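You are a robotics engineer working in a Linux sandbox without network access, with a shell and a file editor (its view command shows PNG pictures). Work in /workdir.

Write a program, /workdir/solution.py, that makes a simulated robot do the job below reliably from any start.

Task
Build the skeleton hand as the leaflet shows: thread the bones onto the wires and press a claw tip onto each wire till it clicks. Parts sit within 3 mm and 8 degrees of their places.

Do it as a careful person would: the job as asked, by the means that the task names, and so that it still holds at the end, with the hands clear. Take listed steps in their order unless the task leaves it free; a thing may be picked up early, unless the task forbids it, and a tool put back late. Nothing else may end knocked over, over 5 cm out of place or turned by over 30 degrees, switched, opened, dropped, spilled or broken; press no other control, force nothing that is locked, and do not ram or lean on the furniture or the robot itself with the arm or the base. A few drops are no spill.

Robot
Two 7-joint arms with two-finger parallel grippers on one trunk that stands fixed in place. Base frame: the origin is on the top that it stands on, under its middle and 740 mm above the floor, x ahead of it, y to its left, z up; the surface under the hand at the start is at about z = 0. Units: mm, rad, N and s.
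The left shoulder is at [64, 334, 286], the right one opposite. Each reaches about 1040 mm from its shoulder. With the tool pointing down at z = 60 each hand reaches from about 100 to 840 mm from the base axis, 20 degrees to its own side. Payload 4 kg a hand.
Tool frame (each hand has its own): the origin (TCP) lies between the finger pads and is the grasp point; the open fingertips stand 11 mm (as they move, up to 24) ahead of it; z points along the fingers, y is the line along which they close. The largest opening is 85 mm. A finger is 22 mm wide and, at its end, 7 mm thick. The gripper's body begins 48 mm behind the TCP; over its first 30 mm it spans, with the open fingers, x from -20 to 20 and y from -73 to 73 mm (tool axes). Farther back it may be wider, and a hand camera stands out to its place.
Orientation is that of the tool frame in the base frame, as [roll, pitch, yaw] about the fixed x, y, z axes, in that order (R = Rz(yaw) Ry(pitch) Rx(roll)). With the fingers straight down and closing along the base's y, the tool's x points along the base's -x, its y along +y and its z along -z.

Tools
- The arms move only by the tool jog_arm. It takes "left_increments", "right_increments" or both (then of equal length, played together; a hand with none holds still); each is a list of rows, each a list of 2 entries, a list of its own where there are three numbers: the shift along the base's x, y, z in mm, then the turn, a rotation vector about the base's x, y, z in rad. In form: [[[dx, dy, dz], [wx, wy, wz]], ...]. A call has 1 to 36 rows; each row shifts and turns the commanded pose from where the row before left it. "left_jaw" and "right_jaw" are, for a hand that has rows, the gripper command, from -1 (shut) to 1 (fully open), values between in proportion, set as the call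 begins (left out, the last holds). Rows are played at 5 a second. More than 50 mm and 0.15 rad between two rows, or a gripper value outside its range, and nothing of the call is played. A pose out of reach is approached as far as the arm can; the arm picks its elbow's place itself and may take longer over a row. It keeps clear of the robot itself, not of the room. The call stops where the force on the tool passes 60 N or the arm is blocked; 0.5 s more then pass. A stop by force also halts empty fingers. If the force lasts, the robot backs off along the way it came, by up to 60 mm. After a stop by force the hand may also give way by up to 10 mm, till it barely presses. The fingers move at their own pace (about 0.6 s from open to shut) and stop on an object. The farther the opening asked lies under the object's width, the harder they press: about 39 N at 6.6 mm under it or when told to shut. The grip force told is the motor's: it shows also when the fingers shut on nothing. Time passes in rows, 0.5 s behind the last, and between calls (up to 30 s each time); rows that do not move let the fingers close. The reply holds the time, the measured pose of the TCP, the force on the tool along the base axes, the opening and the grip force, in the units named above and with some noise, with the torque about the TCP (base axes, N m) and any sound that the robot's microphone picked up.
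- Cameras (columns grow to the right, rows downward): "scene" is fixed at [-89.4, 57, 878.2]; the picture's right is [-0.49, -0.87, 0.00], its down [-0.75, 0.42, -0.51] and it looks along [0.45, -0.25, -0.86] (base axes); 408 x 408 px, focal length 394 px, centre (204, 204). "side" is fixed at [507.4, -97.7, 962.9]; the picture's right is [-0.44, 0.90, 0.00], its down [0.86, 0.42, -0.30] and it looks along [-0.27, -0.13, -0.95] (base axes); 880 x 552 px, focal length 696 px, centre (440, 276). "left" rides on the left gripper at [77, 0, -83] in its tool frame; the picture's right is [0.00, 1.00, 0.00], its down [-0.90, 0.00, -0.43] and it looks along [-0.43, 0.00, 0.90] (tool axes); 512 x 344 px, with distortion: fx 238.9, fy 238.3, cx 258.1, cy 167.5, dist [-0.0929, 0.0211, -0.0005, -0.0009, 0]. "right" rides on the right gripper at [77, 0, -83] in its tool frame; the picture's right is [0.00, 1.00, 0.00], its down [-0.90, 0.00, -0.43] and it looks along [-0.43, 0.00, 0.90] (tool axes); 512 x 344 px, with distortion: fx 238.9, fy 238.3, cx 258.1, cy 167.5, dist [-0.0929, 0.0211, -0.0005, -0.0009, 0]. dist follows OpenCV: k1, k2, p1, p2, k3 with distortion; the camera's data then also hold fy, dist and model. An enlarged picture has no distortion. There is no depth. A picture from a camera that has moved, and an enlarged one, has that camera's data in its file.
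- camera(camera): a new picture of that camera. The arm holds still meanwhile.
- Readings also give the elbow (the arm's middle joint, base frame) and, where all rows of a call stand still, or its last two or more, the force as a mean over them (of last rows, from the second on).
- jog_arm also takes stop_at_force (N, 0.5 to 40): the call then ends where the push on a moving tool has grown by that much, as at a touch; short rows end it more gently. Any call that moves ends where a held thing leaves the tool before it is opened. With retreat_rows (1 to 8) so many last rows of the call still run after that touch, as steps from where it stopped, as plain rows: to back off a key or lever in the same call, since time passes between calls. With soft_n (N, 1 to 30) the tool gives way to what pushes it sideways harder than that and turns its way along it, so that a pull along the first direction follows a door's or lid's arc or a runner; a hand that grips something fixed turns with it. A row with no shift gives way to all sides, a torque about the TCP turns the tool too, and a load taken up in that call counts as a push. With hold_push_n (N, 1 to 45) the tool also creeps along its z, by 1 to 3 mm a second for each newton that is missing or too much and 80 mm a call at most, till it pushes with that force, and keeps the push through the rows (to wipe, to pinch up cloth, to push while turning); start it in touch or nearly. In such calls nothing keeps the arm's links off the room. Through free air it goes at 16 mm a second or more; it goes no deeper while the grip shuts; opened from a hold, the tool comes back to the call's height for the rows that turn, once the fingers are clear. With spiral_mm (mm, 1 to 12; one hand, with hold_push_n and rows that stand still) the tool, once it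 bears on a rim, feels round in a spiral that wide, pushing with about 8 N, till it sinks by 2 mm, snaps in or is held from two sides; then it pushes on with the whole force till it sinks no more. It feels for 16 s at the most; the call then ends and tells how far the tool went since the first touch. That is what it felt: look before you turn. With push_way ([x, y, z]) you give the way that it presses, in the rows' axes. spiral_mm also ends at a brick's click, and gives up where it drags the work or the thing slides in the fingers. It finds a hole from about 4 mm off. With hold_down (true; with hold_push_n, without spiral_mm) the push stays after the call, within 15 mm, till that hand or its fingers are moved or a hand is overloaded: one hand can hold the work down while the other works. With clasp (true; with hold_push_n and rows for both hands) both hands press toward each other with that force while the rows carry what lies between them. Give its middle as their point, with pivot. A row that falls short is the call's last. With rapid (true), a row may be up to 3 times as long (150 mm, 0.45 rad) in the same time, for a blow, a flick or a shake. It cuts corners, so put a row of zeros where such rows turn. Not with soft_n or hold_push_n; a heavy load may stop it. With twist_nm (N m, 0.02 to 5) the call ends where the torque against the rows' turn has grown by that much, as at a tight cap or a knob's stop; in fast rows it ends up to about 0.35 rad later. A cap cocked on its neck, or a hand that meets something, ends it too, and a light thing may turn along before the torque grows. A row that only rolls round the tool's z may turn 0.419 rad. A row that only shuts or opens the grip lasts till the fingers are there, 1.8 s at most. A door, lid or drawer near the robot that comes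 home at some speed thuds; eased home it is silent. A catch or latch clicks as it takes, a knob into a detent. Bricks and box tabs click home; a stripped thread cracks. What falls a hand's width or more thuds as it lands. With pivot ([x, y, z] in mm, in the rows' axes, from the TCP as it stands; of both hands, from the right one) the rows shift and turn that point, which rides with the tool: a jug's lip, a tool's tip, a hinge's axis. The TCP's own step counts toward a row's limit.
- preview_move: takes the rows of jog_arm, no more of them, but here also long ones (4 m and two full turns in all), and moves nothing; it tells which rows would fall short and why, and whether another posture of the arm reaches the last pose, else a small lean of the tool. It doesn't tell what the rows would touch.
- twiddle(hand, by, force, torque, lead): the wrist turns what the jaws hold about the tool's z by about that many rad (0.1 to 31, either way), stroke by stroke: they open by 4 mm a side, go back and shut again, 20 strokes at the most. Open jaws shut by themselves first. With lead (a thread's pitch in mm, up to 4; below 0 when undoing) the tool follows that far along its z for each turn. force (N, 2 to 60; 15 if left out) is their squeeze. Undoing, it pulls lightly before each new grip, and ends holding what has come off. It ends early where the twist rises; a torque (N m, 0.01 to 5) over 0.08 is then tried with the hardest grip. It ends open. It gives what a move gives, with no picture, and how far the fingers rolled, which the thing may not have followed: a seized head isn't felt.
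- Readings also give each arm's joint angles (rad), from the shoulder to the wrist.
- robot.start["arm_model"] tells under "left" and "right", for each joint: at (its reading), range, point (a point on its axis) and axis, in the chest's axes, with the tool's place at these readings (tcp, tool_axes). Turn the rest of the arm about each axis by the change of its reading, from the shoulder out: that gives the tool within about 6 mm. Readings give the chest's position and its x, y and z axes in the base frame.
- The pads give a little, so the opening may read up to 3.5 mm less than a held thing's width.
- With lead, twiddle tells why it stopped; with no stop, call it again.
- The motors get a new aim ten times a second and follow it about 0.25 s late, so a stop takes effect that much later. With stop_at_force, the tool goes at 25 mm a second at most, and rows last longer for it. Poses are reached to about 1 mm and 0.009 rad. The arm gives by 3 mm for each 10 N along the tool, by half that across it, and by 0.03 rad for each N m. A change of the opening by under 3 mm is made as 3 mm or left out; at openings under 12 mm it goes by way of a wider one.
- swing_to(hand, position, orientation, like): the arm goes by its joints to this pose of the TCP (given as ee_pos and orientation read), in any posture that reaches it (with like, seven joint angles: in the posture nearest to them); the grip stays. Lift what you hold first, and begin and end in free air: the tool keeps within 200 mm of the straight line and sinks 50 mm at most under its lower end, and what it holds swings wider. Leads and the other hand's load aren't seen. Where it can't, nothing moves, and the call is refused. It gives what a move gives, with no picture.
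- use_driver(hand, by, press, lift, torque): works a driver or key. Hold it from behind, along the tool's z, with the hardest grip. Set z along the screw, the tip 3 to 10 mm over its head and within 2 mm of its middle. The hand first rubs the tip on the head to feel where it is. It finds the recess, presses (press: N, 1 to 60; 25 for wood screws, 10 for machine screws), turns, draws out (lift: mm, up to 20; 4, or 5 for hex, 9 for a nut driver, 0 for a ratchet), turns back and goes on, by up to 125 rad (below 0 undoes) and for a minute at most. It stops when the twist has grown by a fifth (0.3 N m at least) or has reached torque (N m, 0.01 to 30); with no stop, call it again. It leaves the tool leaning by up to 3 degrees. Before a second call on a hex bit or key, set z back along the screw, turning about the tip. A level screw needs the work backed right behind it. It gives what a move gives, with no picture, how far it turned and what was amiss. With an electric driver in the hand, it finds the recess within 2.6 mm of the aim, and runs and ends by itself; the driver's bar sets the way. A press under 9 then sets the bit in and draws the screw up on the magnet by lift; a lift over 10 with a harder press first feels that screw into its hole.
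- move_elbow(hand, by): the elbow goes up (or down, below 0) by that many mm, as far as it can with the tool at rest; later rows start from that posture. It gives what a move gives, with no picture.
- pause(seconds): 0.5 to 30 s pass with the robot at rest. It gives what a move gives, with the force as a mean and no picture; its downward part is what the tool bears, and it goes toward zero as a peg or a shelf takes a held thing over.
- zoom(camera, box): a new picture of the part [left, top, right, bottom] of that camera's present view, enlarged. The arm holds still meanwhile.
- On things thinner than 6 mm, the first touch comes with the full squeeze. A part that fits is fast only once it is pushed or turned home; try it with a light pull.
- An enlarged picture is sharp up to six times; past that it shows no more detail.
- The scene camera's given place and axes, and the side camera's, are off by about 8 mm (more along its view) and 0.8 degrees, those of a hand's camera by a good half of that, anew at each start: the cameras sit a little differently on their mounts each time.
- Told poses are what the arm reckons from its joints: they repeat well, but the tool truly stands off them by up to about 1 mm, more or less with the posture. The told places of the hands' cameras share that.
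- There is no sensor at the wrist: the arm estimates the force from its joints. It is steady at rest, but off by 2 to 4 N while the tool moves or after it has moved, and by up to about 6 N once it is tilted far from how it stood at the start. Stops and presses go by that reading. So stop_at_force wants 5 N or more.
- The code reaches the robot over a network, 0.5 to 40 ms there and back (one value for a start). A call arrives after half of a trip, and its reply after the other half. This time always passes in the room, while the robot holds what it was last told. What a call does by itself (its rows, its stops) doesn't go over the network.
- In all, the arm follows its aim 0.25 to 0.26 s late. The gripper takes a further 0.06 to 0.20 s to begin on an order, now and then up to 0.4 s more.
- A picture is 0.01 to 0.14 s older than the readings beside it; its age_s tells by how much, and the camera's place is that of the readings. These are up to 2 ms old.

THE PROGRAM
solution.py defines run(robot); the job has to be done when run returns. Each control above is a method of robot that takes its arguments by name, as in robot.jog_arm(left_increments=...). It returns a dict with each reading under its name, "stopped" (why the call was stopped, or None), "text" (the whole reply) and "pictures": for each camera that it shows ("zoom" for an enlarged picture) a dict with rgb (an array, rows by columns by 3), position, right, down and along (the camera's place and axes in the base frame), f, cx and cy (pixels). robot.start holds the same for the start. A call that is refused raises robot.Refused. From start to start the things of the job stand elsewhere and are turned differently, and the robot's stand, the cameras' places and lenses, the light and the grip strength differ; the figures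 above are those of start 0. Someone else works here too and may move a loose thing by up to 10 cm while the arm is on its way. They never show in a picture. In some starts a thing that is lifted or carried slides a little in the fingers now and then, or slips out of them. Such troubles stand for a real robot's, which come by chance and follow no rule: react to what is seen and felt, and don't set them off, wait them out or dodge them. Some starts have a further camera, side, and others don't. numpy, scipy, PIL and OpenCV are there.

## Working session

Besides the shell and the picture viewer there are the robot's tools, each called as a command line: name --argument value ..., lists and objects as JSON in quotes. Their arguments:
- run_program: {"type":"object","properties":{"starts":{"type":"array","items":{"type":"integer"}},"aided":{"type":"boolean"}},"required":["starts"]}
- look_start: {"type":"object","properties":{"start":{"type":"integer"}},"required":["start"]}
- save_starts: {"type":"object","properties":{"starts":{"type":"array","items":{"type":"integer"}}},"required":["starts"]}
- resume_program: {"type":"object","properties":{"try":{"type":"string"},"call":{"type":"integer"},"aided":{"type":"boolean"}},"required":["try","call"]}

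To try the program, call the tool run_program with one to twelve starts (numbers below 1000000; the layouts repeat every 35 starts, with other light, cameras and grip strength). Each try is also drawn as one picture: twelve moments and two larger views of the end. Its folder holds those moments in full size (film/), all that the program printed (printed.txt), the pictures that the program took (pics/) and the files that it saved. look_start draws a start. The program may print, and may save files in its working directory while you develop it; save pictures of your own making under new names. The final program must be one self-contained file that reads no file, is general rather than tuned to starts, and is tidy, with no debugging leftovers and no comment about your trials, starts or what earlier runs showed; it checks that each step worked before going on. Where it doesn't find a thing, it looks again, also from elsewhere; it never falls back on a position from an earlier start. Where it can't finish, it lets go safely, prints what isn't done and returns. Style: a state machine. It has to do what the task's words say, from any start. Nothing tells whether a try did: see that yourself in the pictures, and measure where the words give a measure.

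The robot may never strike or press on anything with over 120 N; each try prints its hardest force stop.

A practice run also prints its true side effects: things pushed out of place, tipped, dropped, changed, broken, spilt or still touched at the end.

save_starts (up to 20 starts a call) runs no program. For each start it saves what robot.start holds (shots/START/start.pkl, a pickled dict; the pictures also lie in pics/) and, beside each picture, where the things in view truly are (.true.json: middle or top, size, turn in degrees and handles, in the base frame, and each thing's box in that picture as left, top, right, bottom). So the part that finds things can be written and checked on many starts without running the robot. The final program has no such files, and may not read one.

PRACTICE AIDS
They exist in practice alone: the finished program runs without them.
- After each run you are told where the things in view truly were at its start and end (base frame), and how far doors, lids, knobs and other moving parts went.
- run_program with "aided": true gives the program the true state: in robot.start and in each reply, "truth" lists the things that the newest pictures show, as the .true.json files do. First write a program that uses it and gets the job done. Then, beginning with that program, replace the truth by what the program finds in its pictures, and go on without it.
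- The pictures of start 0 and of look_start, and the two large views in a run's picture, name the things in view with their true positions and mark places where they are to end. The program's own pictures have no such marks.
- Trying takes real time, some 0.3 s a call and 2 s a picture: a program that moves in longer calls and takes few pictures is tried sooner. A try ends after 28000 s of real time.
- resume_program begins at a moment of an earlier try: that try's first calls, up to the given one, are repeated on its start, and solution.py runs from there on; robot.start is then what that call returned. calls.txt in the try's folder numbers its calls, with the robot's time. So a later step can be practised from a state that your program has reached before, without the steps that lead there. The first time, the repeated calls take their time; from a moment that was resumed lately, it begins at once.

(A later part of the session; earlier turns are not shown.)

```bash
cd /workdir; cat src/a_geometry.py src/b_room.py src/c_driver.py
```

```text
"""Builds the skeleton hand: threads the bones onto the wires and clicks a claw onto each.

Lengths are in mm and angles in rad; places are in the base frame unless said otherwise.
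"""
import collections
import itertools

import cv2
import numpy as np
from scipy import ndimage
from scipy.optimize import least_squares
from scipy.spatial.transform import Rotation

HANDS = ("right", "left")
UP = np.array([0.0, 0.0, 1.0])


# ------------------------------------------------------------------ geometry

def unit(v):
    return v / np.maximum(np.linalg.norm(v, axis=-1, keepdims=True), 1e-9)


def dot(a, b):
    return (a * b).sum(-1)


def wrap(angle):
    return (angle + np.pi) % (2 * np.pi) - np.pi


def heading(azimuth, elevation=0.0):
    azimuth, elevation = np.broadcast_arrays(azimuth, elevation)
    level = np.cos(elevation)
    return np.stack([level * np.cos(azimuth), level * np.sin(azimuth), np.sin(elevation)], -1)


def turn(rotation_vector):
    return Rotation.from_rotvec(rotation_vector).as_matrix()


def turn_between(start, end):
    return Rotation.from_matrix(end @ np.swapaxes(start, -1, -2)).as_rotvec()


def tool_axes(yaw, tilt=0.0):
    """The tool pointing down, closing level across `yaw`, its back leaning toward `yaw` by `tilt`."""
    yaw, tilt = np.broadcast_arrays(yaw, tilt)
    return np.stack([-heading(yaw, -tilt), heading(yaw + np.pi / 2), -heading(yaw, np.pi / 2 - tilt)], -1)


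def circle(count):
    return np.arange(count) * 2 * np.pi / count


def segment_distance(points, a, b):
    share = np.clip(dot(points - a, b - a) / dot(b - a, b - a), 0, 1)
    return np.linalg.norm(points - a - share[..., None] * (b - a), axis=-1)


def lattice(*axes):
    return np.stack(np.meshgrid(*axes, indexing="ij"), -1).reshape(-1, len(axes))


def disc(radius):
    size = 2 * int(np.ceil(radius)) + 1
    return cv2.getStructuringElement(cv2.MORPH_ELLIPSE, (size, size))


# ------------------------------------------------------------------ the robot's body

CAMERA_PLACE = np.array([77.0, 0.0, -83.0])
PAD_HALF_WIDTH = 11.0
PAD_LENGTH = 37.5
LINK_RADIUS = 50.0
PARKED = np.array([0.8, 0.0, 0.0, 0.6, 0.0, 0.6, 0.0])
TRUNK = [((0, 0, 0), (0, 0, 60), 55), ((55, 0, 95), (-90, 0, 95), 32),
         ((10, 0, 100), (-160, 0, 850), 28), ((-130, -60, 900), (-130, 60, 900), 85)]
HAND_BALLS = np.array([(0, 0, 0, 30), (0, 32, -65, 38), (0, -32, -65, 38), (-20, 0, -105, 42), (83, 0, -102, 24),
                       (50, 18, -160, 34), (50, -18, -160, 34), (0, 0, -160, 46), (0, 0, -230, 48),
                       (0, 0, -310, 55)], float)


def fingertip(opening):
    """How far the fingertips stand ahead of the TCP."""
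    return np.sqrt(57.5 ** 2 - (opening / 2 - 5.4) ** 2) - 33.0


def finger_boxes(opening):
    """The two fingers as boxes (least corner, greatest corner) in the tool frame."""
    tip, half = fingertip(opening), opening / 2
    boxes = []
    for width, thickness, back, front in ((PAD_HALF_WIDTH, 7.5, 8, 0), (PAD_HALF_WIDTH, 14, PAD_LENGTH, 8),
                                          (13.5, 25, 46, 30), (19.5, 33, 66, 44)):
        boxes.append(((-width, half, tip - back), (width, half + thickness, tip - front)))
        boxes.append(((-width, -half - thickness, tip - back), (width, -half, tip - front)))
    return np.array(boxes)


BODY_BOXES = np.array([((-20, -68, -95), (20, 68, -48)), ((-56, -17, -122), (-30, 17, -87)),
                       ((38, -16, -121), (102, 16, -83)), ((0, -46, -175), (80, 46, -145))], float)


def box_skin(low, high, step):
    points = lattice(*[np.linspace(a, b, int(np.ceil((b - a) / step)) + 1) for a, b in zip(low, high)])
    return points[(np.isclose(points, low) | np.isclose(points, high)).any(1)]


def finger_skin(opening):
    boxes = finger_boxes(opening)
    return np.vstack([box_skin(*box, 5.5) for box in boxes[:4]] + [box_skin(*box, 10) for box in boxes[4:]])


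BODY_SKIN = np.vstack([box_skin(*box, 17) for box in BODY_BOXES]
                      + [(38 if z > -130 else 46) * heading(circle(14)) + z * UP for z in range(-80, -260, -22)])


class Arm:
    """The kinematics of one arm."""

    def __init__(self, name, start):
        model = start["arm_model"][name]
        axes, chest = np.array(start["chest axes"]).T, np.array(start["chest position"])
        self.name = name
        self.rest = np.array(model["at"])
        self.low, self.high = np.array(model["range"]).T
        self.points = np.array(model["point"]) @ axes.T + chest
        self.axes = unit(np.array(model["axis"]) @ axes.T)
        self.tcp = axes @ model["tcp"] + chest
        self.tool = Rotation.from_matrix(axes @ np.array(model["tool_axes"]).T).as_matrix()
        tcp, tool, points, axes = (x[0] for x in self.forward(np.zeros(7)))
        self.upright_tool = tool
        self.signs = np.sign(axes[:, 1] + axes[:, 2])
        self.shoulder = np.r_[points[0, :2], points[1, 2]]
        self.upper, self.fore = points[3, 2] - points[1, 2], points[5, 2] - points[3, 2]
        self.hand_length, self.offset = tcp[2] - points[5, 2], points[5, 1] - points[0, 1]

    def forward(self, q):
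        """TCP, tool axes, joint places and joint axes for each row of joint angles."""
        q = np.atleast_2d(q)
        rotation, shift = np.tile(np.eye(3), (len(q), 1, 1)), np.zeros((len(q), 3))
        points, axes = np.empty((2, len(q), 7, 3))
        for j in range(7):
            points[:, j], axes[:, j] = rotation @ self.points[j] + shift, rotation @ self.axes[j]
            rotation = rotation @ turn((q[:, j, None] - self.rest[j]) * self.axes[j])
            shift = points[:, j] - rotation @ self.points[j]
        return rotation @ self.tcp + shift, rotation @ self.tool, points, axes

    def inverse(self, tcp, tool):
        """Elbow-up joint angles for each pose, and how far they stay from limits and singular postures."""
        x, y, z = (tcp - self.hand_length * tool[:, :, 2] - self.shoulder).T
        out = np.sqrt(np.maximum(x * x + y * y - self.offset ** 2, 1))
        q1 = np.arctan2(y, x) - np.arctan2(self.offset, out)
        cosine = (out * out + z * z - self.upper ** 2 - self.fore ** 2) / (2 * self.upper * self.fore)
        q4 = np.arccos(np.clip(cosine, -1, 1))
        q2 = np.arctan2(out, z) - np.arctan2(self.fore * np.sin(q4), self.upper + self.fore * np.cos(q4))
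        forearm = turn(q1[:, None] * UP) @ turn((q2 + q4)[:, None] * [0, 1, 0])
        wrist = np.swapaxes(forearm, 1, 2) @ tool @ self.upright_tool.T
        q5 = np.arctan2(wrist[:, 1, 2], wrist[:, 0, 2])
        q6 = np.arccos(np.clip(wrist[:, 2, 2], -1, 1))
        q7 = np.arctan2(wrist[:, 2, 1], -wrist[:, 2, 0])
        slack = np.min([2.3 - abs(q1), 2.0 - abs(q2), 2 * (2.48 - q4), q4 - 0.4, 2.7 - abs(q5), q6 - 0.2, 1.98 - q6,
                        2.92 - abs(q7), (out - 120) / 200], axis=0)
        return np.c_[q1, q2, 0 * q1, q4, q5, q6, q7] * self.signs, slack

    def follow(self, q, tcp, tool):
        """The joint angles nearest to q that reach the pose, or None."""
        for _ in range(15):
            place, axes, points, joints = (x[0] for x in self.forward(q))
            error = np.r_[(tcp - place) / 300, turn_between(axes, tool)]
            if np.linalg.norm(error) < 0.002:
                return q
            jacobian = np.c_[np.cross(joints, place - points) / 300, joints].T
            step = jacobian.T @ np.linalg.solve(jacobian @ jacobian.T + 1e-3 * np.eye(6), error)
            q = np.clip(q + step * min(1, 0.3 / abs(step).max()), self.low + 0.02, self.high - 0.02)
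        return None

    def capsules(self, q):
        """The arm as (end, end, radius)."""
        tcp, tool, points, _ = (x[0] for x in self.forward(q))
        camera = tcp + tool @ (60, 0, -130)
        return [(self.shoulder * (1, 1, 0), self.shoulder, LINK_RADIUS), (self.shoulder, points[3], LINK_RADIUS + 5),
                (points[3], points[5], LINK_RADIUS), (points[5], tcp - 110 * tool[:, 2], LINK_RADIUS),
                (tcp - 60 * tool[:, 2], tcp - 20 * tool[:, 2], 65), (camera, camera + 1, 55)]


# ------------------------------------------------------------------ room to move

CELL = 2.0
MAP_CORNER = np.array([-500.0, -900.0])
MAP_SHAPE = (652, 900)
MAP_X, MAP_Y = np.meshgrid(*[MAP_CORNER[i] + CELL * (np.arange(MAP_SHAPE[i]) + 0.5) for i in (0, 1)], indexing="ij")


def cells(points, cell=CELL):
    index = ((points[..., :2] - MAP_CORNER) / cell).astype(int)
    return tuple(np.clip(index[..., i], 0, int(MAP_SHAPE[i] * CELL / cell) - 1) for i in (0, 1))


def raise_disc(heights, centre, radius, top):
    low, high = cells(np.asarray(centre)[:2] - radius), cells(np.asarray(centre)[:2] + radius)
    window = slice(low[0], high[0] + 1), slice(low[1], high[1] + 1)
    inside = np.hypot(MAP_X[window] - centre[0], MAP_Y[window] - centre[1]) <= radius
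    heights[window] = np.where(inside, np.maximum(heights[window], top), heights[window])


class Room:
    """What one arm has to keep clear of: a height map, the walls ahead and to the right, and the rest of the robot."""

    def __init__(self, arm, heights, walls, capsules):
        self.arm, self.heights, self.walls = arm, heights, walls
        self.capsules = [(np.array(a, float), np.array(b, float), r) for a, b, r in capsules + TRUNK]
        self.layers = {}

    def layer(self, reach):
        """The height map widened by `reach`, with its cell size."""
        if reach not in self.layers:
            pool = 4 if reach > 30 else 1
            heights = self.heights.reshape(MAP_SHAPE[0] // pool, pool, -1, pool).max((1, 3))
            self.layers[reach] = cv2.dilate(heights, disc(reach / CELL / pool)), CELL * pool
        return self.layers[reach]

    def above(self, points, reach):
        heights, cell = self.layer(reach)
        return (points[..., 2] - heights[cells(points, cell)]).min(-1)

    def gaps(self, q, opening, spare=0, load=None):
        """At each posture: the hand's gap over the map (widened by `spare`) and the least other gap."""
        tcp, tool, joints, _ = self.arm.forward(q)

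        def placed(points):
            return tcp[:, None] + points @ np.swapaxes(tool, 1, 2)

        fingers = finger_skin(opening) if load is None else np.vstack([finger_skin(opening), load])
        hand = np.minimum(self.above(placed(fingers), 2 + spare) - 0.3, self.above(placed(BODY_SKIN), 8 + spare) - 5)
        elbow, wrist = joints[:, 3, None], joints[:, 5, None]
        forearm = elbow + np.linspace(0, 1, 6)[:, None] * (wrist - elbow)
        balls = np.concatenate([placed(HAND_BALLS[:, :3]), forearm], 1)
        radii = np.r_[HAND_BALLS[:, 3], np.full(6, LINK_RADIUS)]
        own = segment_distance(balls[:, :len(HAND_BALLS) - 1], self.arm.shoulder, elbow) - HAND_BALLS[:-1, 3]
        others = [self.above(balls[:, -8:], 64) - 65, own.min(1) - LINK_RADIUS - 12,
                  (self.walls[0] - balls[..., 0] - radii).min(1) - 15, (balls[..., 1] - self.walls[1] - radii).min(1) - 15]
        others += [(segment_distance(balls, a, b) - radii).min(1) - radius - 12 for a, b, radius in self.capsules]
        return hand, np.min(others, axis=0)

    def ease(self, tcp, tool, opening, rise=0.0, spare=0):
        """How well each pose can be taken, coming straight down from `rise` above it; below zero if it can't."""
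        tcp, tool = np.reshape(tcp, (-1, 3)), np.reshape(tool, (-1, 3, 3))
        tcp, tool = tcp + 0 * tool[:, 0], tool + 0 * tcp[:, None]
        (low, slack), (high, high_slack) = self.arm.inverse(tcp, tool), self.arm.inverse(tcp + rise * UP, tool)
        slack = np.min([slack, high_slack, 1.5 - abs(high - low).max(1)], axis=0)
        for q in (low, high) if rise else (low,):
            open_ = np.flatnonzero(slack > 0)
            for chunk in (open_[i:i + 400] for i in range(0, len(open_), 400)):
                slack[chunk[np.minimum(*self.gaps(q[chunk], opening, spare)) < 0]] = -1
        return slack


# ------------------------------------------------------------------ moving the arms

ROW_SHIFT, ROW_TURN, MOST_ROWS = 47.0, 0.142, 36
BERTHS = (24, 10, 2)
STILL = [[0.0, 0.0, 0.0], [0.0, 0.0, 0.0]]


class Trouble(Exception):
    """A step went otherwise than planned."""


class Driver:
    """Moves the arms and keeps their latest readings."""

    def __init__(self, robot):
        self.robot, self.state = robot, robot.start
        self.arms = {hand: Arm(hand, robot.start) for hand in HANDS}
        self.heard = ""

    def pose(self, hand):
        return (np.array(self.state[hand + "_ee_pos"], float),
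                Rotation.from_euler("xyz", self.state[hand + "_orientation"]).as_matrix())

    def joints(self, hand):
        return np.array(self.state[hand + "_joint angles"], float)

    def opening(self, hand):
        return float(self.state[hand + "_gripper_width"])

    def push(self, hand):
        return float(self.state[hand + "_wrist_force"][2])

    def is_at(self, hand, tcp, tool, within=6.0):
        place, axes = self.pose(hand)
        return np.linalg.norm(place - tcp) < within and np.linalg.norm(turn_between(axes, tool)) < within / 120

    def has_heard_click(self):
        return "snap" in self.heard or "click" in self.heard

    def note(self, reply):
        """Takes over the readings of a move; tells whether it ended at a touch that was asked for."""
        self.state = reply
        self.heard += " ".join(line for line in reply["text"].splitlines() if line.startswith("heard"))
        stop = reply["stopped"]
        if stop and "as was asked" not in stop:
            raise Trouble(stop)
        return bool(stop)

    def play(self, hand, rows, opening=None, **options):
        if opening is not None:
            options[hand + "_jaw"] = float(np.clip(opening / 42.5 - 1, -1, 1))
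        for part in np.array_split(np.array(rows, float), -(-len(rows) // MOST_ROWS)):
            if self.note(self.robot.jog_arm(**{hand + "_increments": part.tolist()}, **options)):
                return True
        return False

    def jaws(self, hand, opening):
        self.play(hand, [STILL], opening)
        return self.opening(hand)

    def line(self, hand, tcp, tool=None, step=ROW_SHIFT, **options):
        """Goes straight to a pose; tells whether a touch ended the move."""
        place, axes = self.pose(hand)
        shift, twist = tcp - place, np.zeros(3) if tool is None else turn_between(axes, tool)
        count = int(max(np.linalg.norm(shift) / step, np.linalg.norm(twist) / ROW_TURN)) + 1
        return self.play(hand, [[shift / count, twist / count]] * count, **options)

    def lift(self, hand, by, **options):
        return self.line(hand, self.pose(hand)[0] + by * UP, **options)

    def settle(self, hand, tcp, tool):
        """Trims the pose until its reading agrees closely."""
        for _ in range(3):
            if self.is_at(hand, tcp, tool, 0.6):
                break
            self.line(hand, tcp, tool)

    def swing(self, hand, q):
        tcp, tool = (x[0] for x in self.arms[hand].forward(q)[:2])
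        try:
            self.note(self.robot.swing_to(hand=hand, position=tcp.tolist(), like=q.tolist(),
                                          orientation=Rotation.from_matrix(tool).as_euler("xyz").tolist()))
        except self.robot.Refused:
            pass

    @staticmethod
    def climb(arm, q, height, level):
        """Postures that lead from q straight up to a height, with the tool set upright on the way if `level`."""
        tcp, tool = (x[0] for x in arm.forward(q)[:2])
        rise = max(0.0, height - tcp[2])
        twist = turn_between(tool, tool_axes(np.arctan2(-tool[0, 1], tool[1, 1]))) * level
        postures = [q]
        for share in np.linspace(0, 1, 2 + int(rise / 60 + np.linalg.norm(twist) / 0.3))[1:]:
            postures.append(arm.follow(postures[-1], tcp + share * rise * UP, turn(share * twist) @ tool))
            if postures[-1] is None:
                return None
        return postures

    @staticmethod
    def dense(postures):
        steps = [np.linspace(a, b, 2 + int(abs(b - a).max() / 0.025))[1:] for a, b in zip(postures, postures[1:])]
        return np.vstack([postures[:1]] + steps)

    def route(self, room, goal, opening, load, berth):
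        """The legs up, over and down to a posture that give the room a berth, or None."""
        arm, start = room.arm, self.joints(room.arm.name)

        def is_clear(leg, spare):
            hand, others = room.gaps(leg, opening, spare, load)
            return hand.min() >= (0.6 * spare if spare else min(hand[0] - 1, 0)) and others.min() >= least

        def way_up(q, height):
            for level in (0, 1):
                postures = self.climb(arm, q, height, level)
                if postures and is_clear(self.dense(postures), 0) and is_clear(postures[-1], berth):
                    return self.dense(postures)
            return None

        least = min(0, room.gaps(np.array([start, goal]), opening)[1].min()) - 8
        ends = []
        for height in (0, 170, 230, 280, 340, 400):
            up, down = way_up(start, height), way_up(goal, height)
            if up is not None and down is not None:
                ends.append((up, down))
                over = self.dense([up[-1], down[-1]])
                if is_clear(over, berth):
                    return up, over, down[::-1]
        for up, down in ends:
            for azimuth in (0.4, -0.4, 0.9, -0.9, 0.0):
                home = np.array([azimuth, 0.05, 0, 1.65, 0, 1.4]) * arm.signs[:6]
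                over = self.dense([up[-1], np.r_[home, up[-1, 6]], np.r_[home, down[-1, 6]], down[-1]])
                if is_clear(over, berth):
                    return up, over, down[::-1]
        return None

    def leg_rows(self, hand, leg):
        tcp, tool = self.arms[hand].forward(leg)[:2]
        effort = np.maximum(np.linalg.norm(np.diff(tcp, axis=0), axis=1) / ROW_SHIFT,
                            np.linalg.norm(turn_between(tool[:-1], tool[1:]), axis=1) / ROW_TURN)
        spent = np.r_[0, np.cumsum(effort)]
        if spent[-1] < 0.02:
            return []
        marks = np.linspace(0, spent[-1], 2 + int(spent[-1]))
        tcp, tool = self.arms[hand].forward(np.array([np.interp(marks, spent, joint) for joint in leg.T]).T)[:2]
        return list(np.stack([np.diff(tcp, axis=0), turn_between(tool[:-1], tool[1:])], 1)) + [STILL]

    def go(self, room, goal, opening=None, load=None):
        """Brings the arm to a posture by a clear route."""
        hand = room.arm.name
        tcp, tool, joints, _ = (x[0] for x in room.arm.forward(goal))
        for attempt in range(3):
            widest = max(opening or 0, self.opening(hand))
            legs = next(filter(None, (self.route(room, goal, widest, load, berth) for berth in BERTHS)), None)
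            if legs is None:
                raise Trouble("there is no clear way for the arm")
            up, over, down = (self.leg_rows(hand, leg) for leg in legs)
            if attempt == 0:
                self.play(hand, (up + over + down)[:-1] or [STILL], opening)
            else:
                self.play(hand, up or [STILL])
                self.swing(hand, legs[1][-1])
                if self.is_at(hand, *(x[0] for x in room.arm.forward(legs[1][-1])[:2]), 12):
                    self.play(hand, down or [STILL])
            elbow = room.arm.forward(self.joints(hand))[2][0, 3]
            if self.is_at(hand, tcp, tool, 10) and (attempt or np.linalg.norm(elbow - joints[3]) < 130):
                return
        raise Trouble("the arm does not get there")

    def travel(self, room, tcp, tool, opening=None, load=None):
        self.go(room, room.arm.inverse(tcp[None], tool[None])[0][0], opening, load)
```

```bash
cd /workdir; cat src/e_shapes.py src/g_plans.py; cat dev/t_log.py
```

```text
# ------------------------------------------------------------------ shapes, and fitting them to pictures

IVORY, DARK, STEEL = 0, 1, 2


class Shape:
    """A rigid body: rows of (point, tangent, both faces' normals, look) for its edges, and its convex pieces."""

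    def __init__(self, edges=None, pieces=()):
        self.edges = np.zeros((0, 13)) if edges is None else edges
        self.pieces = list(pieces)

    def __add__(self, other):
        return Shape(np.vstack([self.edges, other.edges]), self.pieces + other.pieces)

    def shifted(self, shift):
        return Shape(self.edges + np.r_[shift, np.zeros(10)], [(points + shift, look) for points, look in self.pieces])


def turned(profile, look, sides=36, step=2.5, ends=(True, True)):
    """A solid of revolution about z from its (height, radius) corners."""
    corners = np.array(profile, float)
    outward, around = heading(circle(sides)), heading(circle(sides) + np.pi / 2)
    before, after = heading(circle(sides) - np.pi / sides), heading(circle(sides) + np.pi / sides)
    slopes = [(-1.0, 0.0)] + [unit(np.array([-dr, dz])) for dz, dr in np.diff(corners, axis=0)] + [(1.0, 0.0)]
    rings = [z * UP + radius * outward for z, radius in corners]
    rows = []
    for i, ring in enumerate(rings):
        if (i > 0 or ends[0]) and (i < len(rings) - 1 or ends[1]):
            rows.append(np.c_[ring, around, *[up * UP + out * outward for up, out in slopes[i:i + 2]]])
    for low, high, (up, out) in zip(rings, rings[1:], slopes[1:]):
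        count = int(np.linalg.norm(high[0] - low[0]) / step) + 1
        rows += [np.c_[low + (k + 0.5) / count * (high - low), unit(high - low), up * UP + out * before, up * UP + out * after]
                 for k in range(count)]
    edges = np.vstack(rows)
    return Shape(np.c_[edges, np.full(len(edges), look)], [(np.vstack(pair), look) for pair in zip(rings, rings[1:])])


def slab(half, look):
    """A box on z = 0, from half its length, half its width and its height."""
    rows = []
    for out in heading(circle(4)).round():
        along = np.cross(UP, out)
        reach = abs(along) @ half - 8
        for offset, up in itertools.product(np.linspace(-reach, reach, int(reach / 3)), (1, -1)):
            rows.append(np.r_[(out + UP * (up > 0)) * half + offset * along, along, out, up * UP, look])
    return Shape(np.array(rows), [((CORNERS * (2, 2, 1) - (1, 1, 0)) * half, look)])


def rod(start, end, radius):
    """An ivory piece of which only the rough bulk is known."""
    ball = radius * heading(*lattice(circle(8), [-1.2, -0.4, 0.4, 1.2]).T)
    return Shape(pieces=[(np.vstack([ball + start, ball + end]), IVORY)])


class Kind:
    """A kind of part. Its own z runs along its bore, from the middle of its widest stretch."""

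    def __init__(self, name, profile, point=()):
        self.name, self.profile = name, np.array(profile + point, float)
        self.foot, self.head = -self.profile[0, 0], self.profile[-1, 0]
        self.length, self.radius = self.foot + self.head, self.profile[:, 1].max()
        self.ivory_head = profile[-1][0]
        self.rim = self.profile[self.profile[:, 1] == self.radius, 0][-2:]
        self.shape = turned(profile, IVORY, ends=(True, not point))
        if point:
            self.shape += turned(profile[-1:] + point, DARK, ends=(False, True))


def bone_profile(length):
    end = [(length / 2 - depth, radius) for depth, radius in ((9, 7.4), (5, 10.5), (2, 10.5), (0, 8.7))]
    return tuple([(-z, radius) for z, radius in end[::-1]] + end)


LONG = Kind("long bone", bone_profile(42))
SHORT = Kind("short bone", bone_profile(27))
CLAW = Kind("claw tip", ((-10.2, 8.3), (-8.7, 9.5), (0, 9.5), (6.8, 6), (11.8, 4.7)), ((18.8, 3.5), (25.8, 1.1)))
KINDS = (LONG, SHORT, CLAW)
CLAW_DROOP = 0.28
CLAW_DEPTH = 10.5

FINGERS = ("thumb", "index finger", "middle finger", "ring finger", "little finger")
WIRE_PLACES = np.array([-72.0, -34.0, 0.0, 34.0, 67.0])
KNUCKLE_TOPS = np.array([57.0, 88.0, 94.0, 89.0, 76.0])
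LEAFLET_STACKS = ((LONG, CLAW),) + 4 * ((LONG, SHORT, CLAW),)
WIRE_TIPS = KNUCKLE_TOPS + [sum(kind.length for kind in stack[:-1]) + CLAW_DEPTH for stack in LEAFLET_STACKS]
KNUCKLE = ((-14, 6.5), (-11, 9.0), (-8, 10.3), (-4, 10.9), (-1.5, 10.4), (0, 9.3))
PALM_BASE = np.array([95.0, 50.0, 16.0])


def palm_shape(stacks):
    """The palm, its x along the row of wires, with the parts that each wire bears."""
    shape = slab(PALM_BASE, DARK) + rod((-18, 0, 24), (18, 0, 24), 14)
    for x, top, tip, stack in zip(WIRE_PLACES, KNUCKLE_TOPS, WIRE_TIPS, stacks):
        shape += turned(KNUCKLE, IVORY, ends=(False, True)).shifted((x, 0, top)) + rod((0.35 * x, 0, 38), (x, 0, top - 12), 8)
        for kind in stack:
            shape += kind.shape.shifted((x, 0, top + kind.foot))
            top += kind.length
        if top < tip:
            shape += turned(((top + 1, 2), (tip - 1.5, 2)), STEEL, 16, 4, (False, False)).shifted((x, 0, 0))
    return shape


class Body:
    """A shape at a place."""

    def __init__(self, shape, place, axes):
        self.shape, self.place, self.axes = shape, np.array(place, float), np.array(axes, float)

    def world(self, points):
        return self.place + points @ self.axes.T

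    def paint(self, view, image, looks, value=1):
        for points, look in self.shape.pieces:
            if look in looks:
                paint(image, view.project(self.world(points)), value)
        return image

    def outline(self, view, hidden):
        """The points of the outline that a view shows: places, pixels, outward directions and looks."""
        edges = self.shape.edges
        rays = edges[:, :3] - (view.origin - self.place) @ self.axes
        edges = edges[dot(edges[:, 6:9], rays) * dot(edges[:, 9:12], rays) < 0]
        points = self.world(edges[:, :3])
        pixels = view.project(points)
        along, out = (view.project(points + step @ self.axes.T) - pixels
                      for step in (edges[:, 3:6], edges[:, 6:9] + edges[:, 9:12]))
        normals = unit(along[:, ::-1] * (1, -1))
        normals *= np.sign(dot(normals, out))[:, None]
        covered = self.paint(view, hidden.copy(), (IVORY,))
        beyond = view.index(pixels + normals * max(2.0, 0.7 * view.scale(self.place)))
        keep = view.shows(pixels) & (covered[beyond] == 0) & (hidden[view.index(pixels)] == 0)
        return points[keep], pixels[keep], normals[keep], edges[keep, 12]

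    def edge_offsets(self, view, hidden, reach):
        """Looks for the outline within `reach` of where it is expected: points, how they move, offsets, trust."""
        points, pixels, normals, looks = self.outline(view, hidden)
        if len(points) < 6:
            return np.zeros((0, 8))
        scale = view.focal / ((points - view.origin) @ view.axes[:, 2])
        pitch = np.clip(0.25 * scale, 0.7, 2.0)
        count = int(np.clip(np.median(reach * scale / pitch), 2, 30))
        across, side = pitch[:, None] * normals, pitch[:, None] * normals[:, ::-1] * (1, -1)
        lines = pixels[:, None] + np.arange(-count - 4.5, count + 5)[:, None] * across[:, None]
        tint = np.mean([view.tints(lines + shift * side[:, None]) for shift in (-2, -1, 0, 1, 2)], axis=0)
        sums = np.cumsum(tint, axis=1)
        middle = np.arange(4, 2 * count + 5)
        inside, outside = ((sums[:, middle + 4 * k] - sums[:, middle + 4 * k - 4]) / 4 for k in (0, 1))
        jump = (tint[:, middle] - tint[:, middle + 1]) + 0.5 * (tint[:, middle - 1] - tint[:, middle + 2])
        sharp = np.linalg.norm(jump * (1, 0.7, 0.7), axis=-1)
        sharp /= sharp + 0.15
        change = ivory(inside) - ivory(outside)
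        darker = ramp(outside[..., 0] - inside[..., 0], -0.1, 0.15) * (1 - ivory(inside))
        score = sharp * np.choose(looks.astype(int)[:, None], [ramp(change, -0.25, 1) + 0.15 * ivory(inside), darker, 0.5])
        score *= np.exp(-0.5 * ((middle - count - 4) / (count + 1)) ** 2)
        best = score.argmax(1)
        rows = np.arange(len(best))
        left, peak, right = (sharp[rows, np.clip(best + k, 0, 2 * count)] for k in (-1, 0, 1))
        fine = np.clip((right - left) / np.maximum(2 * (2 * peak - left - right), 1e-3), -0.5, 0.5)
        sideways = unit(np.cross(points - view.origin, (normals[:, ::-1] * (1, -1)) @ view.axes[:, :2].T))
        sideways *= np.sign(dot(sideways, normals @ view.axes[:, :2].T))[:, None]
        trust = score[rows, best] / (0.3 ** 2 + (0.6 / scale) ** 2) * min(1, 60 / len(points)) ** 0.5
        return np.c_[sideways, np.cross(points - self.place, sideways), (best + fine - count) * pitch / scale, trust]

    def fit(self, views, play, reaches=(5, 3, 2, 1.2, 1), others=(), frame=np.eye(3)):
        """Moves the body onto what the views show. `play` bounds its shifts along and turns about the frame's axes."""
        views = [(view, view.hidden(self, others)) for view in views]
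        both = np.kron(np.eye(2), frame)
        stiffness = both @ np.diag(1 / np.maximum(play, 1e-4) ** 2) @ both.T
        moved = np.zeros(6)
        for reach in reaches:
            rows = np.vstack([self.edge_offsets(view, hidden, reach) for view, hidden in views] + [np.zeros((0, 8))])
            slopes, offsets, step = rows[:, :6], rows[:, 6], np.zeros(6)
            for width in (reach, reach / 2, reach / 3, reach / 3):
                weighted = slopes.T * 0.2 * rows[:, 7] / (1 + ((offsets - slopes @ step) / width) ** 2)
                step = np.linalg.solve(weighted @ slopes + stiffness, weighted @ offsets - stiffness @ moved)
            moved += step
            self.place, self.axes = self.place + step[:3], turn(step[3:]) @ self.axes
        return self

    def likeness(self, view, others=()):
        """From 0 to 1: how well the ivory in a view agrees with the body's; None if too little of it is in sight."""
        mask = np.zeros(view.size[::-1], np.uint8)
        point_first = isinstance(self, Part) and self.axes[:, 2] @ (view.origin - self.place) > 0
        for look in (IVORY, DARK) if point_first else (DARK, IVORY):
            self.paint(view, mask, (look,), 1 + look)
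        left, top, width, height = cv2.boundingRect(mask)
        margin = int(3 * view.scale(self.place)) + 2
        window = slice(max(top - margin, 0), top + height + margin), slice(max(left - margin, 0), left + width + margin)
        free = (view.free[window] > 0) & (view.hidden(self, others)[window] == 0)
        inside, near = (mask[window] == 1), cv2.dilate(mask[window], disc(margin)) > 0
        if (inside & free).sum() < max(30, 0.5 * inside.sum()):
            return None
        tint = tints(view.soft[window]) - view.eye.bench
        seen, dark = ivory(tint), (mask[window] == 2) & free
        score = seen[inside & free].sum() / ((inside & free).sum() + seen[near & free & (mask[window] == 0)].sum())
        if isinstance(self, Part) and dark.sum() > 8:
            darker = np.median(tint[inside & free, 0]) - tint[dark, 0]
            score *= 0.6 + 0.4 * min(1, ramp(darker, 0.15, 0.45).mean() / 0.85)
        return float(score)


# ------------------------------------------------------------------ choosing grips and places

PAD_FRONT = float(fingertip(20))
LEAST_TILT, MOST_TILT, STAND_LEAN = np.radians([-45, 55, 10])
FLOOR_GAP = 0.6
HOVER = 48.0
CLEAR_OPENING = 33.0
LEAST_DEPTH = 22.0
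SIDE_LOOKS = ((-29.0, 29.0), (0.0, 56.0), (-56.0, 0.0))

Grip = collections.namedtuple("Grip", "hand tcp tool opening purpose")
Mounting = collections.namedtuple("Mounting", "merit tool tilt sides")


def righting_tilt(axis):
    """The tool's tilt that sets upright what lies along an axis of the tool frame."""
    return np.arctan2(axis[0], -axis[2])


def lowest_corner(tool):
    """How far the lower corner of the fingertips lies under the TCP."""
    return PAD_HALF_WIDTH * abs(tool[..., 2, 0]) - PAD_FRONT * tool[..., 2, 2]


def upright_grips(part, tilt):
    """Grips from above on a standing part, as rows of (TCP, yaw, tilt, merit)."""
    yaw, height = lattice(circle(24), [4.0, 6.0] if part.kind is CLAW else [2.6, 10.5, 16.5]).T
    front = part.place + (height[:, None] - part.kind.foot + 4 * abs(tilt)) * UP
    return np.c_[front - PAD_FRONT * tool_axes(yaw, tilt)[:, :, 2], yaw, tilt + 0 * yaw, -height / 3]


def cross_grips(part, to_stand):
    """Grips across a part's rim at any tilt, as rows of (TCP, yaw, tilt, merit): such as can stand it up, or any."""
    rows, skin = [], part.skin()[::3]
    ends = [part.axis] if part.kind is CLAW or part.stands else [part.axis, -part.axis]
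    tilts = np.radians([55, 50, 45, 40, 35, 20, 10, 0, -10, -20, -35, -40, -45])
    for axis, flip, tilt in itertools.product(ends, circle(16 if part.stands else 2), tilts):
        yaw = np.arctan2(axis[1], axis[0]) + flip
        tool = tool_axes(yaw, tilt)
        upright = righting_tilt(axis @ tool)
        lean = upright - np.clip(upright, LEAST_TILT, MOST_TILT)
        if to_stand and abs(lean) > STAND_LEAN:
            continue
        rim = part.place + np.linspace(*part.kind.rim, 5)[:, None] * axis
        lows = np.unique(np.maximum(rim[2, 2] - np.arange(3, 17, 1.5), part.bottom() + FLOOR_GAP))
        along, low = lattice(np.arange(-16, 16.1, 0.8), lows).T
        tcp = (rim[2] - PAD_FRONT * tool[:, 2] + along[:, None] * heading(yaw)) * (1, 1, 0) + (low + lowest_corner(tool))[:, None] * UP
        on_pad = (rim - tcp[:, None]) @ tool
        hold = np.minimum(PAD_HALF_WIDTH - abs(on_pad[..., 0]), PAD_FRONT - on_pad[..., 2]).max(1)
        merit, good = np.minimum(hold, 6.5) - 2 * abs(tilt) - 0.02 * abs(along), hold > 2.4
        if to_stand:
            stood = tool_axes(0.0, upright - lean)
            up = tool @ stood[2]
            drop = (skin @ up).min() - tcp @ up + lowest_corner(stood)
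            merit, good = merit - 8 * abs(lean) - 0.8 * np.maximum(drop - 1.2, 0) - abs(upright), good & (drop < 5)
        rows.append(np.c_[tcp, np.tile([yaw, tilt], (len(tcp), 1)), merit][good][np.argsort(-merit[good])[:5 if part.stands else 50:2]])
    return np.vstack(rows + [np.zeros((0, 6))])


class Bench:
    """What is known of the bench, and what the arms can do on it."""

    def __init__(self, arms):
        self.arms = arms
        self.walls, self.leaflets = (590.0, -415.0), None
        self.boards = self.clutter = self.palm = None
        self.parts, self.known_mountings = [], {}

    def room(self, hand, heights, other_joints=None):
        other = self.arms[HANDS[hand == HANDS[0]]]
        for arm in self.arms.values():
            raise_disc(heights, arm.shoulder, 48, 345)
        q = PARKED * other.signs if other_joints is None else other_joints
        return Room(self.arms[hand], heights, self.walls, other.capsules(q))

    def heights(self, without=None, clutter=True):
        heights = np.max([self.leaflets, self.boards, self.clutter * clutter], axis=0)
        for body in self.parts + [self.palm]:
            if body is not without:
                heights_of(body, heights)
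        return heights

    def heights_round(self, wire):
< truncated lines 288-289 >
... * (np.hypot(MAP_X - self.palm.tip(wire)[0], MAP_Y - self.palm.tip(wire)[1]) > 21)

    def blind_heights(self):
        """Heights that are safe before the bench has been looked over."""
        return np.where(MAP_X > 370, 275, 205).astype(np.float32)

    def near(self, place, but=None):
        return [body for body in self.parts + [self.palm] if body is not but and np.linalg.norm(body.place - place) < 180]

    def rested(self, part):
        """A part in the nearest pose in which it could be at rest."""
        axis, droop = part.axis, -CLAW_DROOP * (part.kind is CLAW)
        if axis[2] > 0.96:
            axis = UP
        elif abs(np.arcsin(axis[2]) - droop) < 0.12:
            axis = heading(np.arctan2(axis[1], axis[0]), droop)
        rested = Part(part.kind, part.place, axis)
        under = np.maximum(self.boards, heights_of(self.palm))[cells(rested.skin())]
        sink = min(rested.bottom() - np.r_[0, np.intersect1d(under, (BOARD_TOP, PALM_BASE[2]))], key=abs)
        rested.place[2] -= sink * (abs(sink) < 6.5)
        return rested

    def mountings(self, hand, wire):
        """The ways in which a hand can work over a wire, the best first."""
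        key = hand, wire, tuple(self.palm.stacks), tuple(np.round(np.r_[self.palm.place[:2] / 5, self.palm.yaw * 20]))
        if key not in self.known_mountings:
            room = self.room(hand, self.heights_round(wire))
            flip, skew, tilt = lattice([0, np.pi], [0, -0.25, 0.25, -0.55, 0.55, -0.85, 0.85], [0, -0.2, 0.2]).T
            tools = tool_axes(self.palm.yaw + flip + skew, tilt)
            low = self.palm.tip(wire) - (LEAST_DEPTH - 3) * UP - PAD_FRONT * tools[:, :, 2]
            rise = self.clear_height() + 45 - low[0, 2]
            ease = room.ease(low, tools, CLEAR_OPENING, rise, 2)
            found = []
            for sides in SIDE_LOOKS:
                least = np.min([ease] + [room.ease(low + rise * UP + side * tools[:, :, 1], tools, 20) for side in sides], 0)
                merit = np.minimum(least, 0.4) - 0.6 * abs(skew) - 2 * abs(tilt) - 0.002 * abs(sum(sides))
                found += [Mounting(merit[i], tools[i], tilt[i], sides) for i in np.flatnonzero(least > 0.04)]
            self.known_mountings[key] = sorted(found, key=lambda mounting: -mounting.merit)
        return self.known_mountings[key]

    def clear_height(self):
        """The height of the palm with all that is on it."""
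        return max(max(self.palm.seat(wire)[2], self.palm.tip(wire)[2]) for wire in range(len(FINGERS)))

    def spots(self, heights):
        """Free places on the bench top, the roomiest and handiest first."""
        free = (heights == 0) & (MAP_X < self.walls[0] - 40) & (MAP_Y > self.walls[1] + 60)
        clearance = CELL * cv2.distanceTransform(free.astype(np.uint8), cv2.DIST_L2, 5)
        spots = lattice(np.arange(130, 600, 22.0), np.arange(-560, 460, 22.0), [0.0])
        clearance = clearance[cells(spots)]
        merit = np.minimum(clearance, 65) - np.linalg.norm(spots - self.palm.place, axis=1) / 14
        merit -= 0.15 * np.maximum(260 - spots[:, 0], 0)
        order = np.argsort(-merit)
        return spots[order[clearance[order] > 34]]

    def setting_down(self, hand, held, purpose, wire, without=None):
        """The tool's pose to 'stand' or 'lay' a held part where the next step can take it, or just to 'leave' it; or None."""
        tilt = righting_tilt(held.axes[:, 2]) * (purpose != "leave")
        if purpose == "lay":
            tilt -= np.sign(tilt) * (np.pi / 2 + CLAW_DROOP * (held.kind is CLAW))
        if not LEAST_TILT - 2 * STAND_LEAN < tilt < MOST_TILT + 2 * STAND_LEAN:
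            return None
        tools = tool_axes(circle(16), np.clip(tilt, LEAST_TILT, MOST_TILT))
        offsets = max(lowest_corner(tools[0]), -(held.skin() @ tools[0, 2]).min()) * UP - tools @ held.place * (1, 1, 0)
        heights = self.heights(without)
        rooms = {name: self.room(name, heights) for name in HANDS}
        takers = [name for name in HANDS if purpose != "stand" or self.mountings(name, wire)]
        spots = self.spots(heights)
        for batch in (spots[i:i + 30] for i in range(0, min(len(spots), 450), 30)):
            tcp, tool = (batch[:, None] + offsets).reshape(-1, 3), np.tile(tools, (len(batch), 1, 1))
            ease = rooms[hand].ease(tcp + 2 * UP, tool, CLEAR_OPENING + 3, HOVER, 6).reshape(len(batch), -1)
            if ease.max() < 0.1:
                continue
            place = np.repeat(batch, len(tools), axis=0)
            if purpose == "stand":
                after = place + 28 * UP, tool_axes(np.tile(circle(16), len(batch)))
            else:
                head = tool @ held.axes[:, 2]
                tool_after = tool_axes(np.arctan2(head[:, 1], head[:, 0]), MOST_TILT)
                after = place + 12 * UP - PAD_FRONT * tool_after[:, :, 2], tool_after
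            if purpose != "leave":
                then = [rooms[name].ease(*after, 40, HOVER, 8) - 0.1 * (name != hand) for name in takers]
                then = np.max(then + [0 * tcp[:, 0]], 0).reshape(ease.shape)
                ease = np.minimum(ease, np.sort(then)[:, -4, None] if purpose == "stand" else then)
            if ease.max() >= 0.1:
                best = np.argmax(np.where(ease < 0.1, -9, np.minimum(ease, 0.45)) - 0.006 * np.arange(len(batch))[:, None])
                return tcp[best], tool[best]
        return None

    def grip(self, hand, part, purpose, wire, posture=None, clutter=True):
        """The best grip by which a hand can take a part to 'mount', 'stand' or 'lay' it; or None."""
        mounting = next(iter(self.mountings(hand, wire)), None)
        if purpose == "mount" and not (mounting and part.stands) or purpose == "lay" and part.stands:
            return None
        rows = upright_grips(part, mounting.tilt) if purpose == "mount" else cross_grips(part, purpose == "stand")
        if not len(rows):
            return None
        room, tools = self.room(hand, self.heights(part, clutter)), tool_axes(rows[:, 3], rows[:, 4])
        floor = min(self.boards[cells(part.place)], BOARD_TOP) if part.bottom() > BOARD_TOP / 2 else 0
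        rows[:, 2] = np.maximum(rows[:, 2], floor + FLOOR_GAP + lowest_corner(tools))
        width = 2 * part.kind.radius
        ease = room.ease(rows[:, :3], tools, width, HOVER)
        rows, tools, ease = rows[ease > 0.03], tools[ease > 0.03], ease[ease > 0.03]
        if not len(rows):
            return None
        openings, roominess = np.zeros((2, len(rows)))
        for level, (extra, spare) in enumerate(((7, 0), (11, 0), (15, 0), (15, 4)), 1):
            fits = (roominess == level - 1) & (room.ease(rows[:, :3], tools, width + extra, 0, spare) > 0)
            openings[fits], roominess[fits] = width + extra, level
        q = room.arm.inverse(rows[:, :3], tools)[0]
        if posture is None and mounting:
            posture = room.arm.inverse((self.palm.tip(wire) + 40 * UP)[None], mounting.tool[None])[0][0]
        merit = rows[:, 5] + 1.2 * roominess + 8 * np.minimum(ease, 0.35) + 1.5 * np.sin(int(part.failures) * (rows[:, 3] + 1))
        merit -= 0 if posture is None else 0.4 * abs(q - posture).max(1)
        tried = set()
        for best in np.argsort(-merit):
            if roominess[best] and round(rows[best, 4], 2) not in tried and len(tried) < 4:
                held = part.seen_from(rows[best, :3], tools[best])
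                if purpose == "mount" or self.setting_down(hand, held, purpose, wire, part):
                    return Grip(hand, rows[best, :3], tools[best], openings[best], purpose)
                tried.add(round(rows[best, 4], 2))
        return None

    def viewpoints(self, hand, target, aside, above, count, opening, posture, but=None):
        """Poses from which the hand's camera sees a point from different sides; the last is the nearest to a posture."""
        room = self.room(hand, self.heights())
        yaw, tilt, side, level, ahead = lattice(circle(12), [0, -0.35, 0.35], [-1, 1, 0], [0, 1, 2], [45, 0]).T
        tools = tool_axes(yaw, tilt)
        rays = np.einsum("nij,nj->ni", tools, np.c_[ahead, side * aside, -above - 60 * level])
        tcp = target + rays - tools @ CAMERA_PLACE
        ease = room.ease(tcp, tools, opening, 0, 14)
        blocked = self.room(hand, self.heights(but)).above(target + np.linspace(0.12, 1, 60)[:, None] * rays[:, None], 8) < 0
        merit = 3 * np.minimum(ease, 0.3) + 0.6 * abs(side) - 2 * abs(tilt) - 0.5 * level + 0.004 * ahead - 3 * blocked
        q, rays = room.arm.inverse(tcp, tools)[0], unit(rays)
        merit = np.where(ease > 0.03, merit, -99) - 0.5 * abs(q - posture).max(1)
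        chosen = [merit.argmax()]
        while len(chosen) < count:
            apart = np.linalg.norm(rays[:, None] - rays[chosen], axis=2).min(1)
            chosen.append(np.argmax(merit + 8 * np.minimum(apart, 0.38) - 0.4 * abs(q - q[chosen[-1]]).max(1)))
        if merit[chosen].min() < -50:
            raise Trouble("there is no place to look from")
        return [(tcp[i], tools[i]) for i in chosen[::-1]]


# ---- dev logging
import pickle as _pk, time as _tm, traceback as _tb, os as _os, io as _io, zlib as _zl, json as _js, sys as _sys
_F = open('log.txt', 'w'); _P = lambda *a: print(*a, file=_F, flush=True); _B = []; _N = [0]
_OPT = _js.load(open('/workdir/dev/opt.json')); _S = int(_os.getcwd().split('start')[-1].split('_')[0])
np.set_printoptions(suppress=True, precision=2, linewidth=200)
class _Pk(_pk.Pickler):
    def persistent_id(s, o):
        if isinstance(o, type) and globals().get(o.__name__) is o and o.__module__ == Builder.__module__ or any(o is c for c in (Grip, Mounting)): return 'g:' + o.__name__
        if isinstance(o, Kind): return 'k:%d' % KINDS.index(o)
        if o is _B[0].robot: return 'r:'
class _Un(_pk.Unpickler):
    def persistent_load(s, i): return globals()[i[2:]] if i[0] == 'g' else KINDS[int(i[2:])] if i[0] == 'k' else s.robot
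def _snap(self, name):
    st, km = self.driver.state, self.bench.known_mountings; self.driver.state = {k: v for k, v in st.items() if k != 'pictures'}; self.bench.known_mountings = {}
    b = _io.BytesIO(); _Pk(b).dump((name, _N[0], self.__dict__)); self.driver.state, self.bench.known_mountings = st, km
    _os.makedirs('snap', exist_ok=True); open(f'snap/{_N[0]:04d}_{name}.pkl', 'wb').write(_zl.compress(b.getvalue(), 1))
def _unsnap(f, robot):
    u = _Un(_io.BytesIO(_zl.decompress(open(f, 'rb').read()))); u.robot = robot; name, n, d = u.load(); b = Builder.__new__(Builder); b.__dict__.update(d); return b, name, n
def _wrap(name):
    f = getattr(Builder, name)
    def g(self):
        t = _tm.process_time(); _P(f'[{_N[0]}] t={self.driver.state["time"]:.0f} {name.upper()} {self.hand}', (self.steps_left[0][0].name, int(self.wire)) if self.steps_left else '')
        if name in ('choose', 'pick', 'carry', 'search', 'recover', 'check', 'survey'): _snap(self, name)
        try: r = f(self)
        except Trouble as e: _P('   TROUBLE', e, self.pose[0], self.driver.joints(self.hand)); raise
        except Exception: _P(_tb.format_exc()); raise
        if name in ('choose', 'inspect') and r is not None and r.__name__ in ('inspect', 'pick'):
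            G = self.grip; _P('   grip', G.hand, G.purpose, 'part', self.part.place, self.part.axis, 'tcp', G.tcp, 'tilt %.0f' % np.degrees(np.arcsin(G.tool[2, 0])), 'y', G.tool[:2, 1], G.opening, 'fail %.1f' % self.part.failures, 'cpu %.1f' % (_tm.process_time() - t))
        if name in ('survey', 'search') and self.bench.palm:
            b = self.bench; _P('   palm', b.palm.place, round(b.palm.yaw, 3), np.array(b.walls), ' '.join('%s(%.0f %.0f %.0f|%.2f)' % (p.kind.name[0], *p.place, p.axis[2]) for p in b.parts), 'cpu %.1f' % (_tm.process_time() - t))
        return r
    g.__name__ = name; setattr(Builder, name, g)
for _n in 'rise survey search choose inspect pick carry set_down aim back_off thread push_on check press recover finish'.split(): _wrap(_n)
_note = Driver.note
def _n2(self, reply):
    _N[0] += 1; h = _B[0].hand; ex = [l for l in reply['text'].split('\n') if l.startswith('heard')]; B = _B[0]
    if reply['stopped'] or ex or reply[h + '_ee_pos'][2] < 45 or B.at_wire and _tb.extract_stack()[-5].name != 'travel':
        self.state = reply
        _P('     move', _N[0], reply[h + '_ee_pos'], 'F', reply[h + '_wrist_force'], 'w', reply[h + '_gripper_width'], 'depth %.1f' % B.depth_on_wire() if B.at_wire and B.held else 'corner %.1f' % (B.pose[0][2] - lowest_corner(B.pose[1])), (reply['stopped'] or '')[:70], ex or '')
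    return _note(self, reply)
Driver.note = _n2
_zoom = Builder.zoom
def _z2(self, box): _N[0] += 1; v = _zoom(self, box); v.n = _N[0]; return v
Builder.zoom = _z2
_fit = Body.fit
def _f2(self, views, play, *a, **k):
    p, A = self.place.copy(), self.axes.copy(); r = _fit(self, views, play, *a, **k); who = [f.name for f in _tb.extract_stack()[-3:-1]]
    if 0 < len(views) <= 2 and hasattr(views[0], 'n') and not any(w.startswith('find') or w[0] == '<' for w in who):
        F = k.get('frame', np.eye(3))
        _P('     fit', who[1], [v.n for v in views], 'd', (self.place - p) @ F, 'r', turn_between(A, self.axes) @ F * 57.3, 'like', [None if x is None else round(x, 2) for x in (self.likeness(v) for v in views)])
        for v in views:
            im = cv2.convertScaleAbs(v.rgb[:, :, ::-1], alpha=min(3, 220 / np.percentile(v.rgb, 99)))
            for u in self.outline(v, np.zeros(v.size[::-1], np.uint8))[1]: cv2.circle(im, tuple((u * 8).astype(int)), 6, (0, 0, 255), -1, cv2.LINE_AA, 3)
            _os.makedirs('f', exist_ok=True); cv2.imwrite(f'f/{v.n:04d}_{who[1]}.jpg', im)
    return r
Body.fit = _f2
_fills = fills
def fills(*a): r = _fills(*a); _P('     fills %.2f' % r); return r
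if _OPT.get('claws'):
    STEPS[:] = [s for s in STEPS if s[0] is CLAW]
    def palm_shape(stacks, _ps=palm_shape):
        shape = _ps([()] * 5)
        for w, s in enumerate(stacks):
            if s: shape += CLAW.shape.shifted((WIRE_PLACES[w], 0, WIRE_TIPS[w] - CLAW_DEPTH + CLAW.foot))
        return shape
    Palm.seat = lambda self, w: self.tip(w) + (CLAW.length * len(self.stacks[w]) - CLAW_DEPTH) * UP
exec(_OPT.get('code', ''))
def run(robot):
    if 'arm_model' in robot.start and not _OPT.get('resume'):
        B = Builder(robot); _B.append(B); f = f'/workdir/cache/{_S}.pkl'
        if _OPT.get('cached') and _os.path.exists(f):
            O = _unsnap(f, robot)[0]; B.eyes, B.bench = O.eyes, O.bench; B.bench.arms = B.driver.arms; rise = B.rise
            B.rise = lambda: (B.__dict__.pop('rise'), rise(), B.take_turn('left', B.bench.blind_heights()), B.park(B.bench.blind_heights()), B.choose)[-1]
    else:
        B, name, _N[0] = _unsnap(_OPT['resume'], robot); _B.append(B); B.driver.state = robot.start
        B.rise = lambda: (B.__dict__.pop('rise'), getattr(B, name))[-1]
    B.run(); _P('END', B.driver.state['time'], 'troubles', B.troubles, 'surveys', B.surveys, 'searches', B.searches, 'left', len(B.steps_left))
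```

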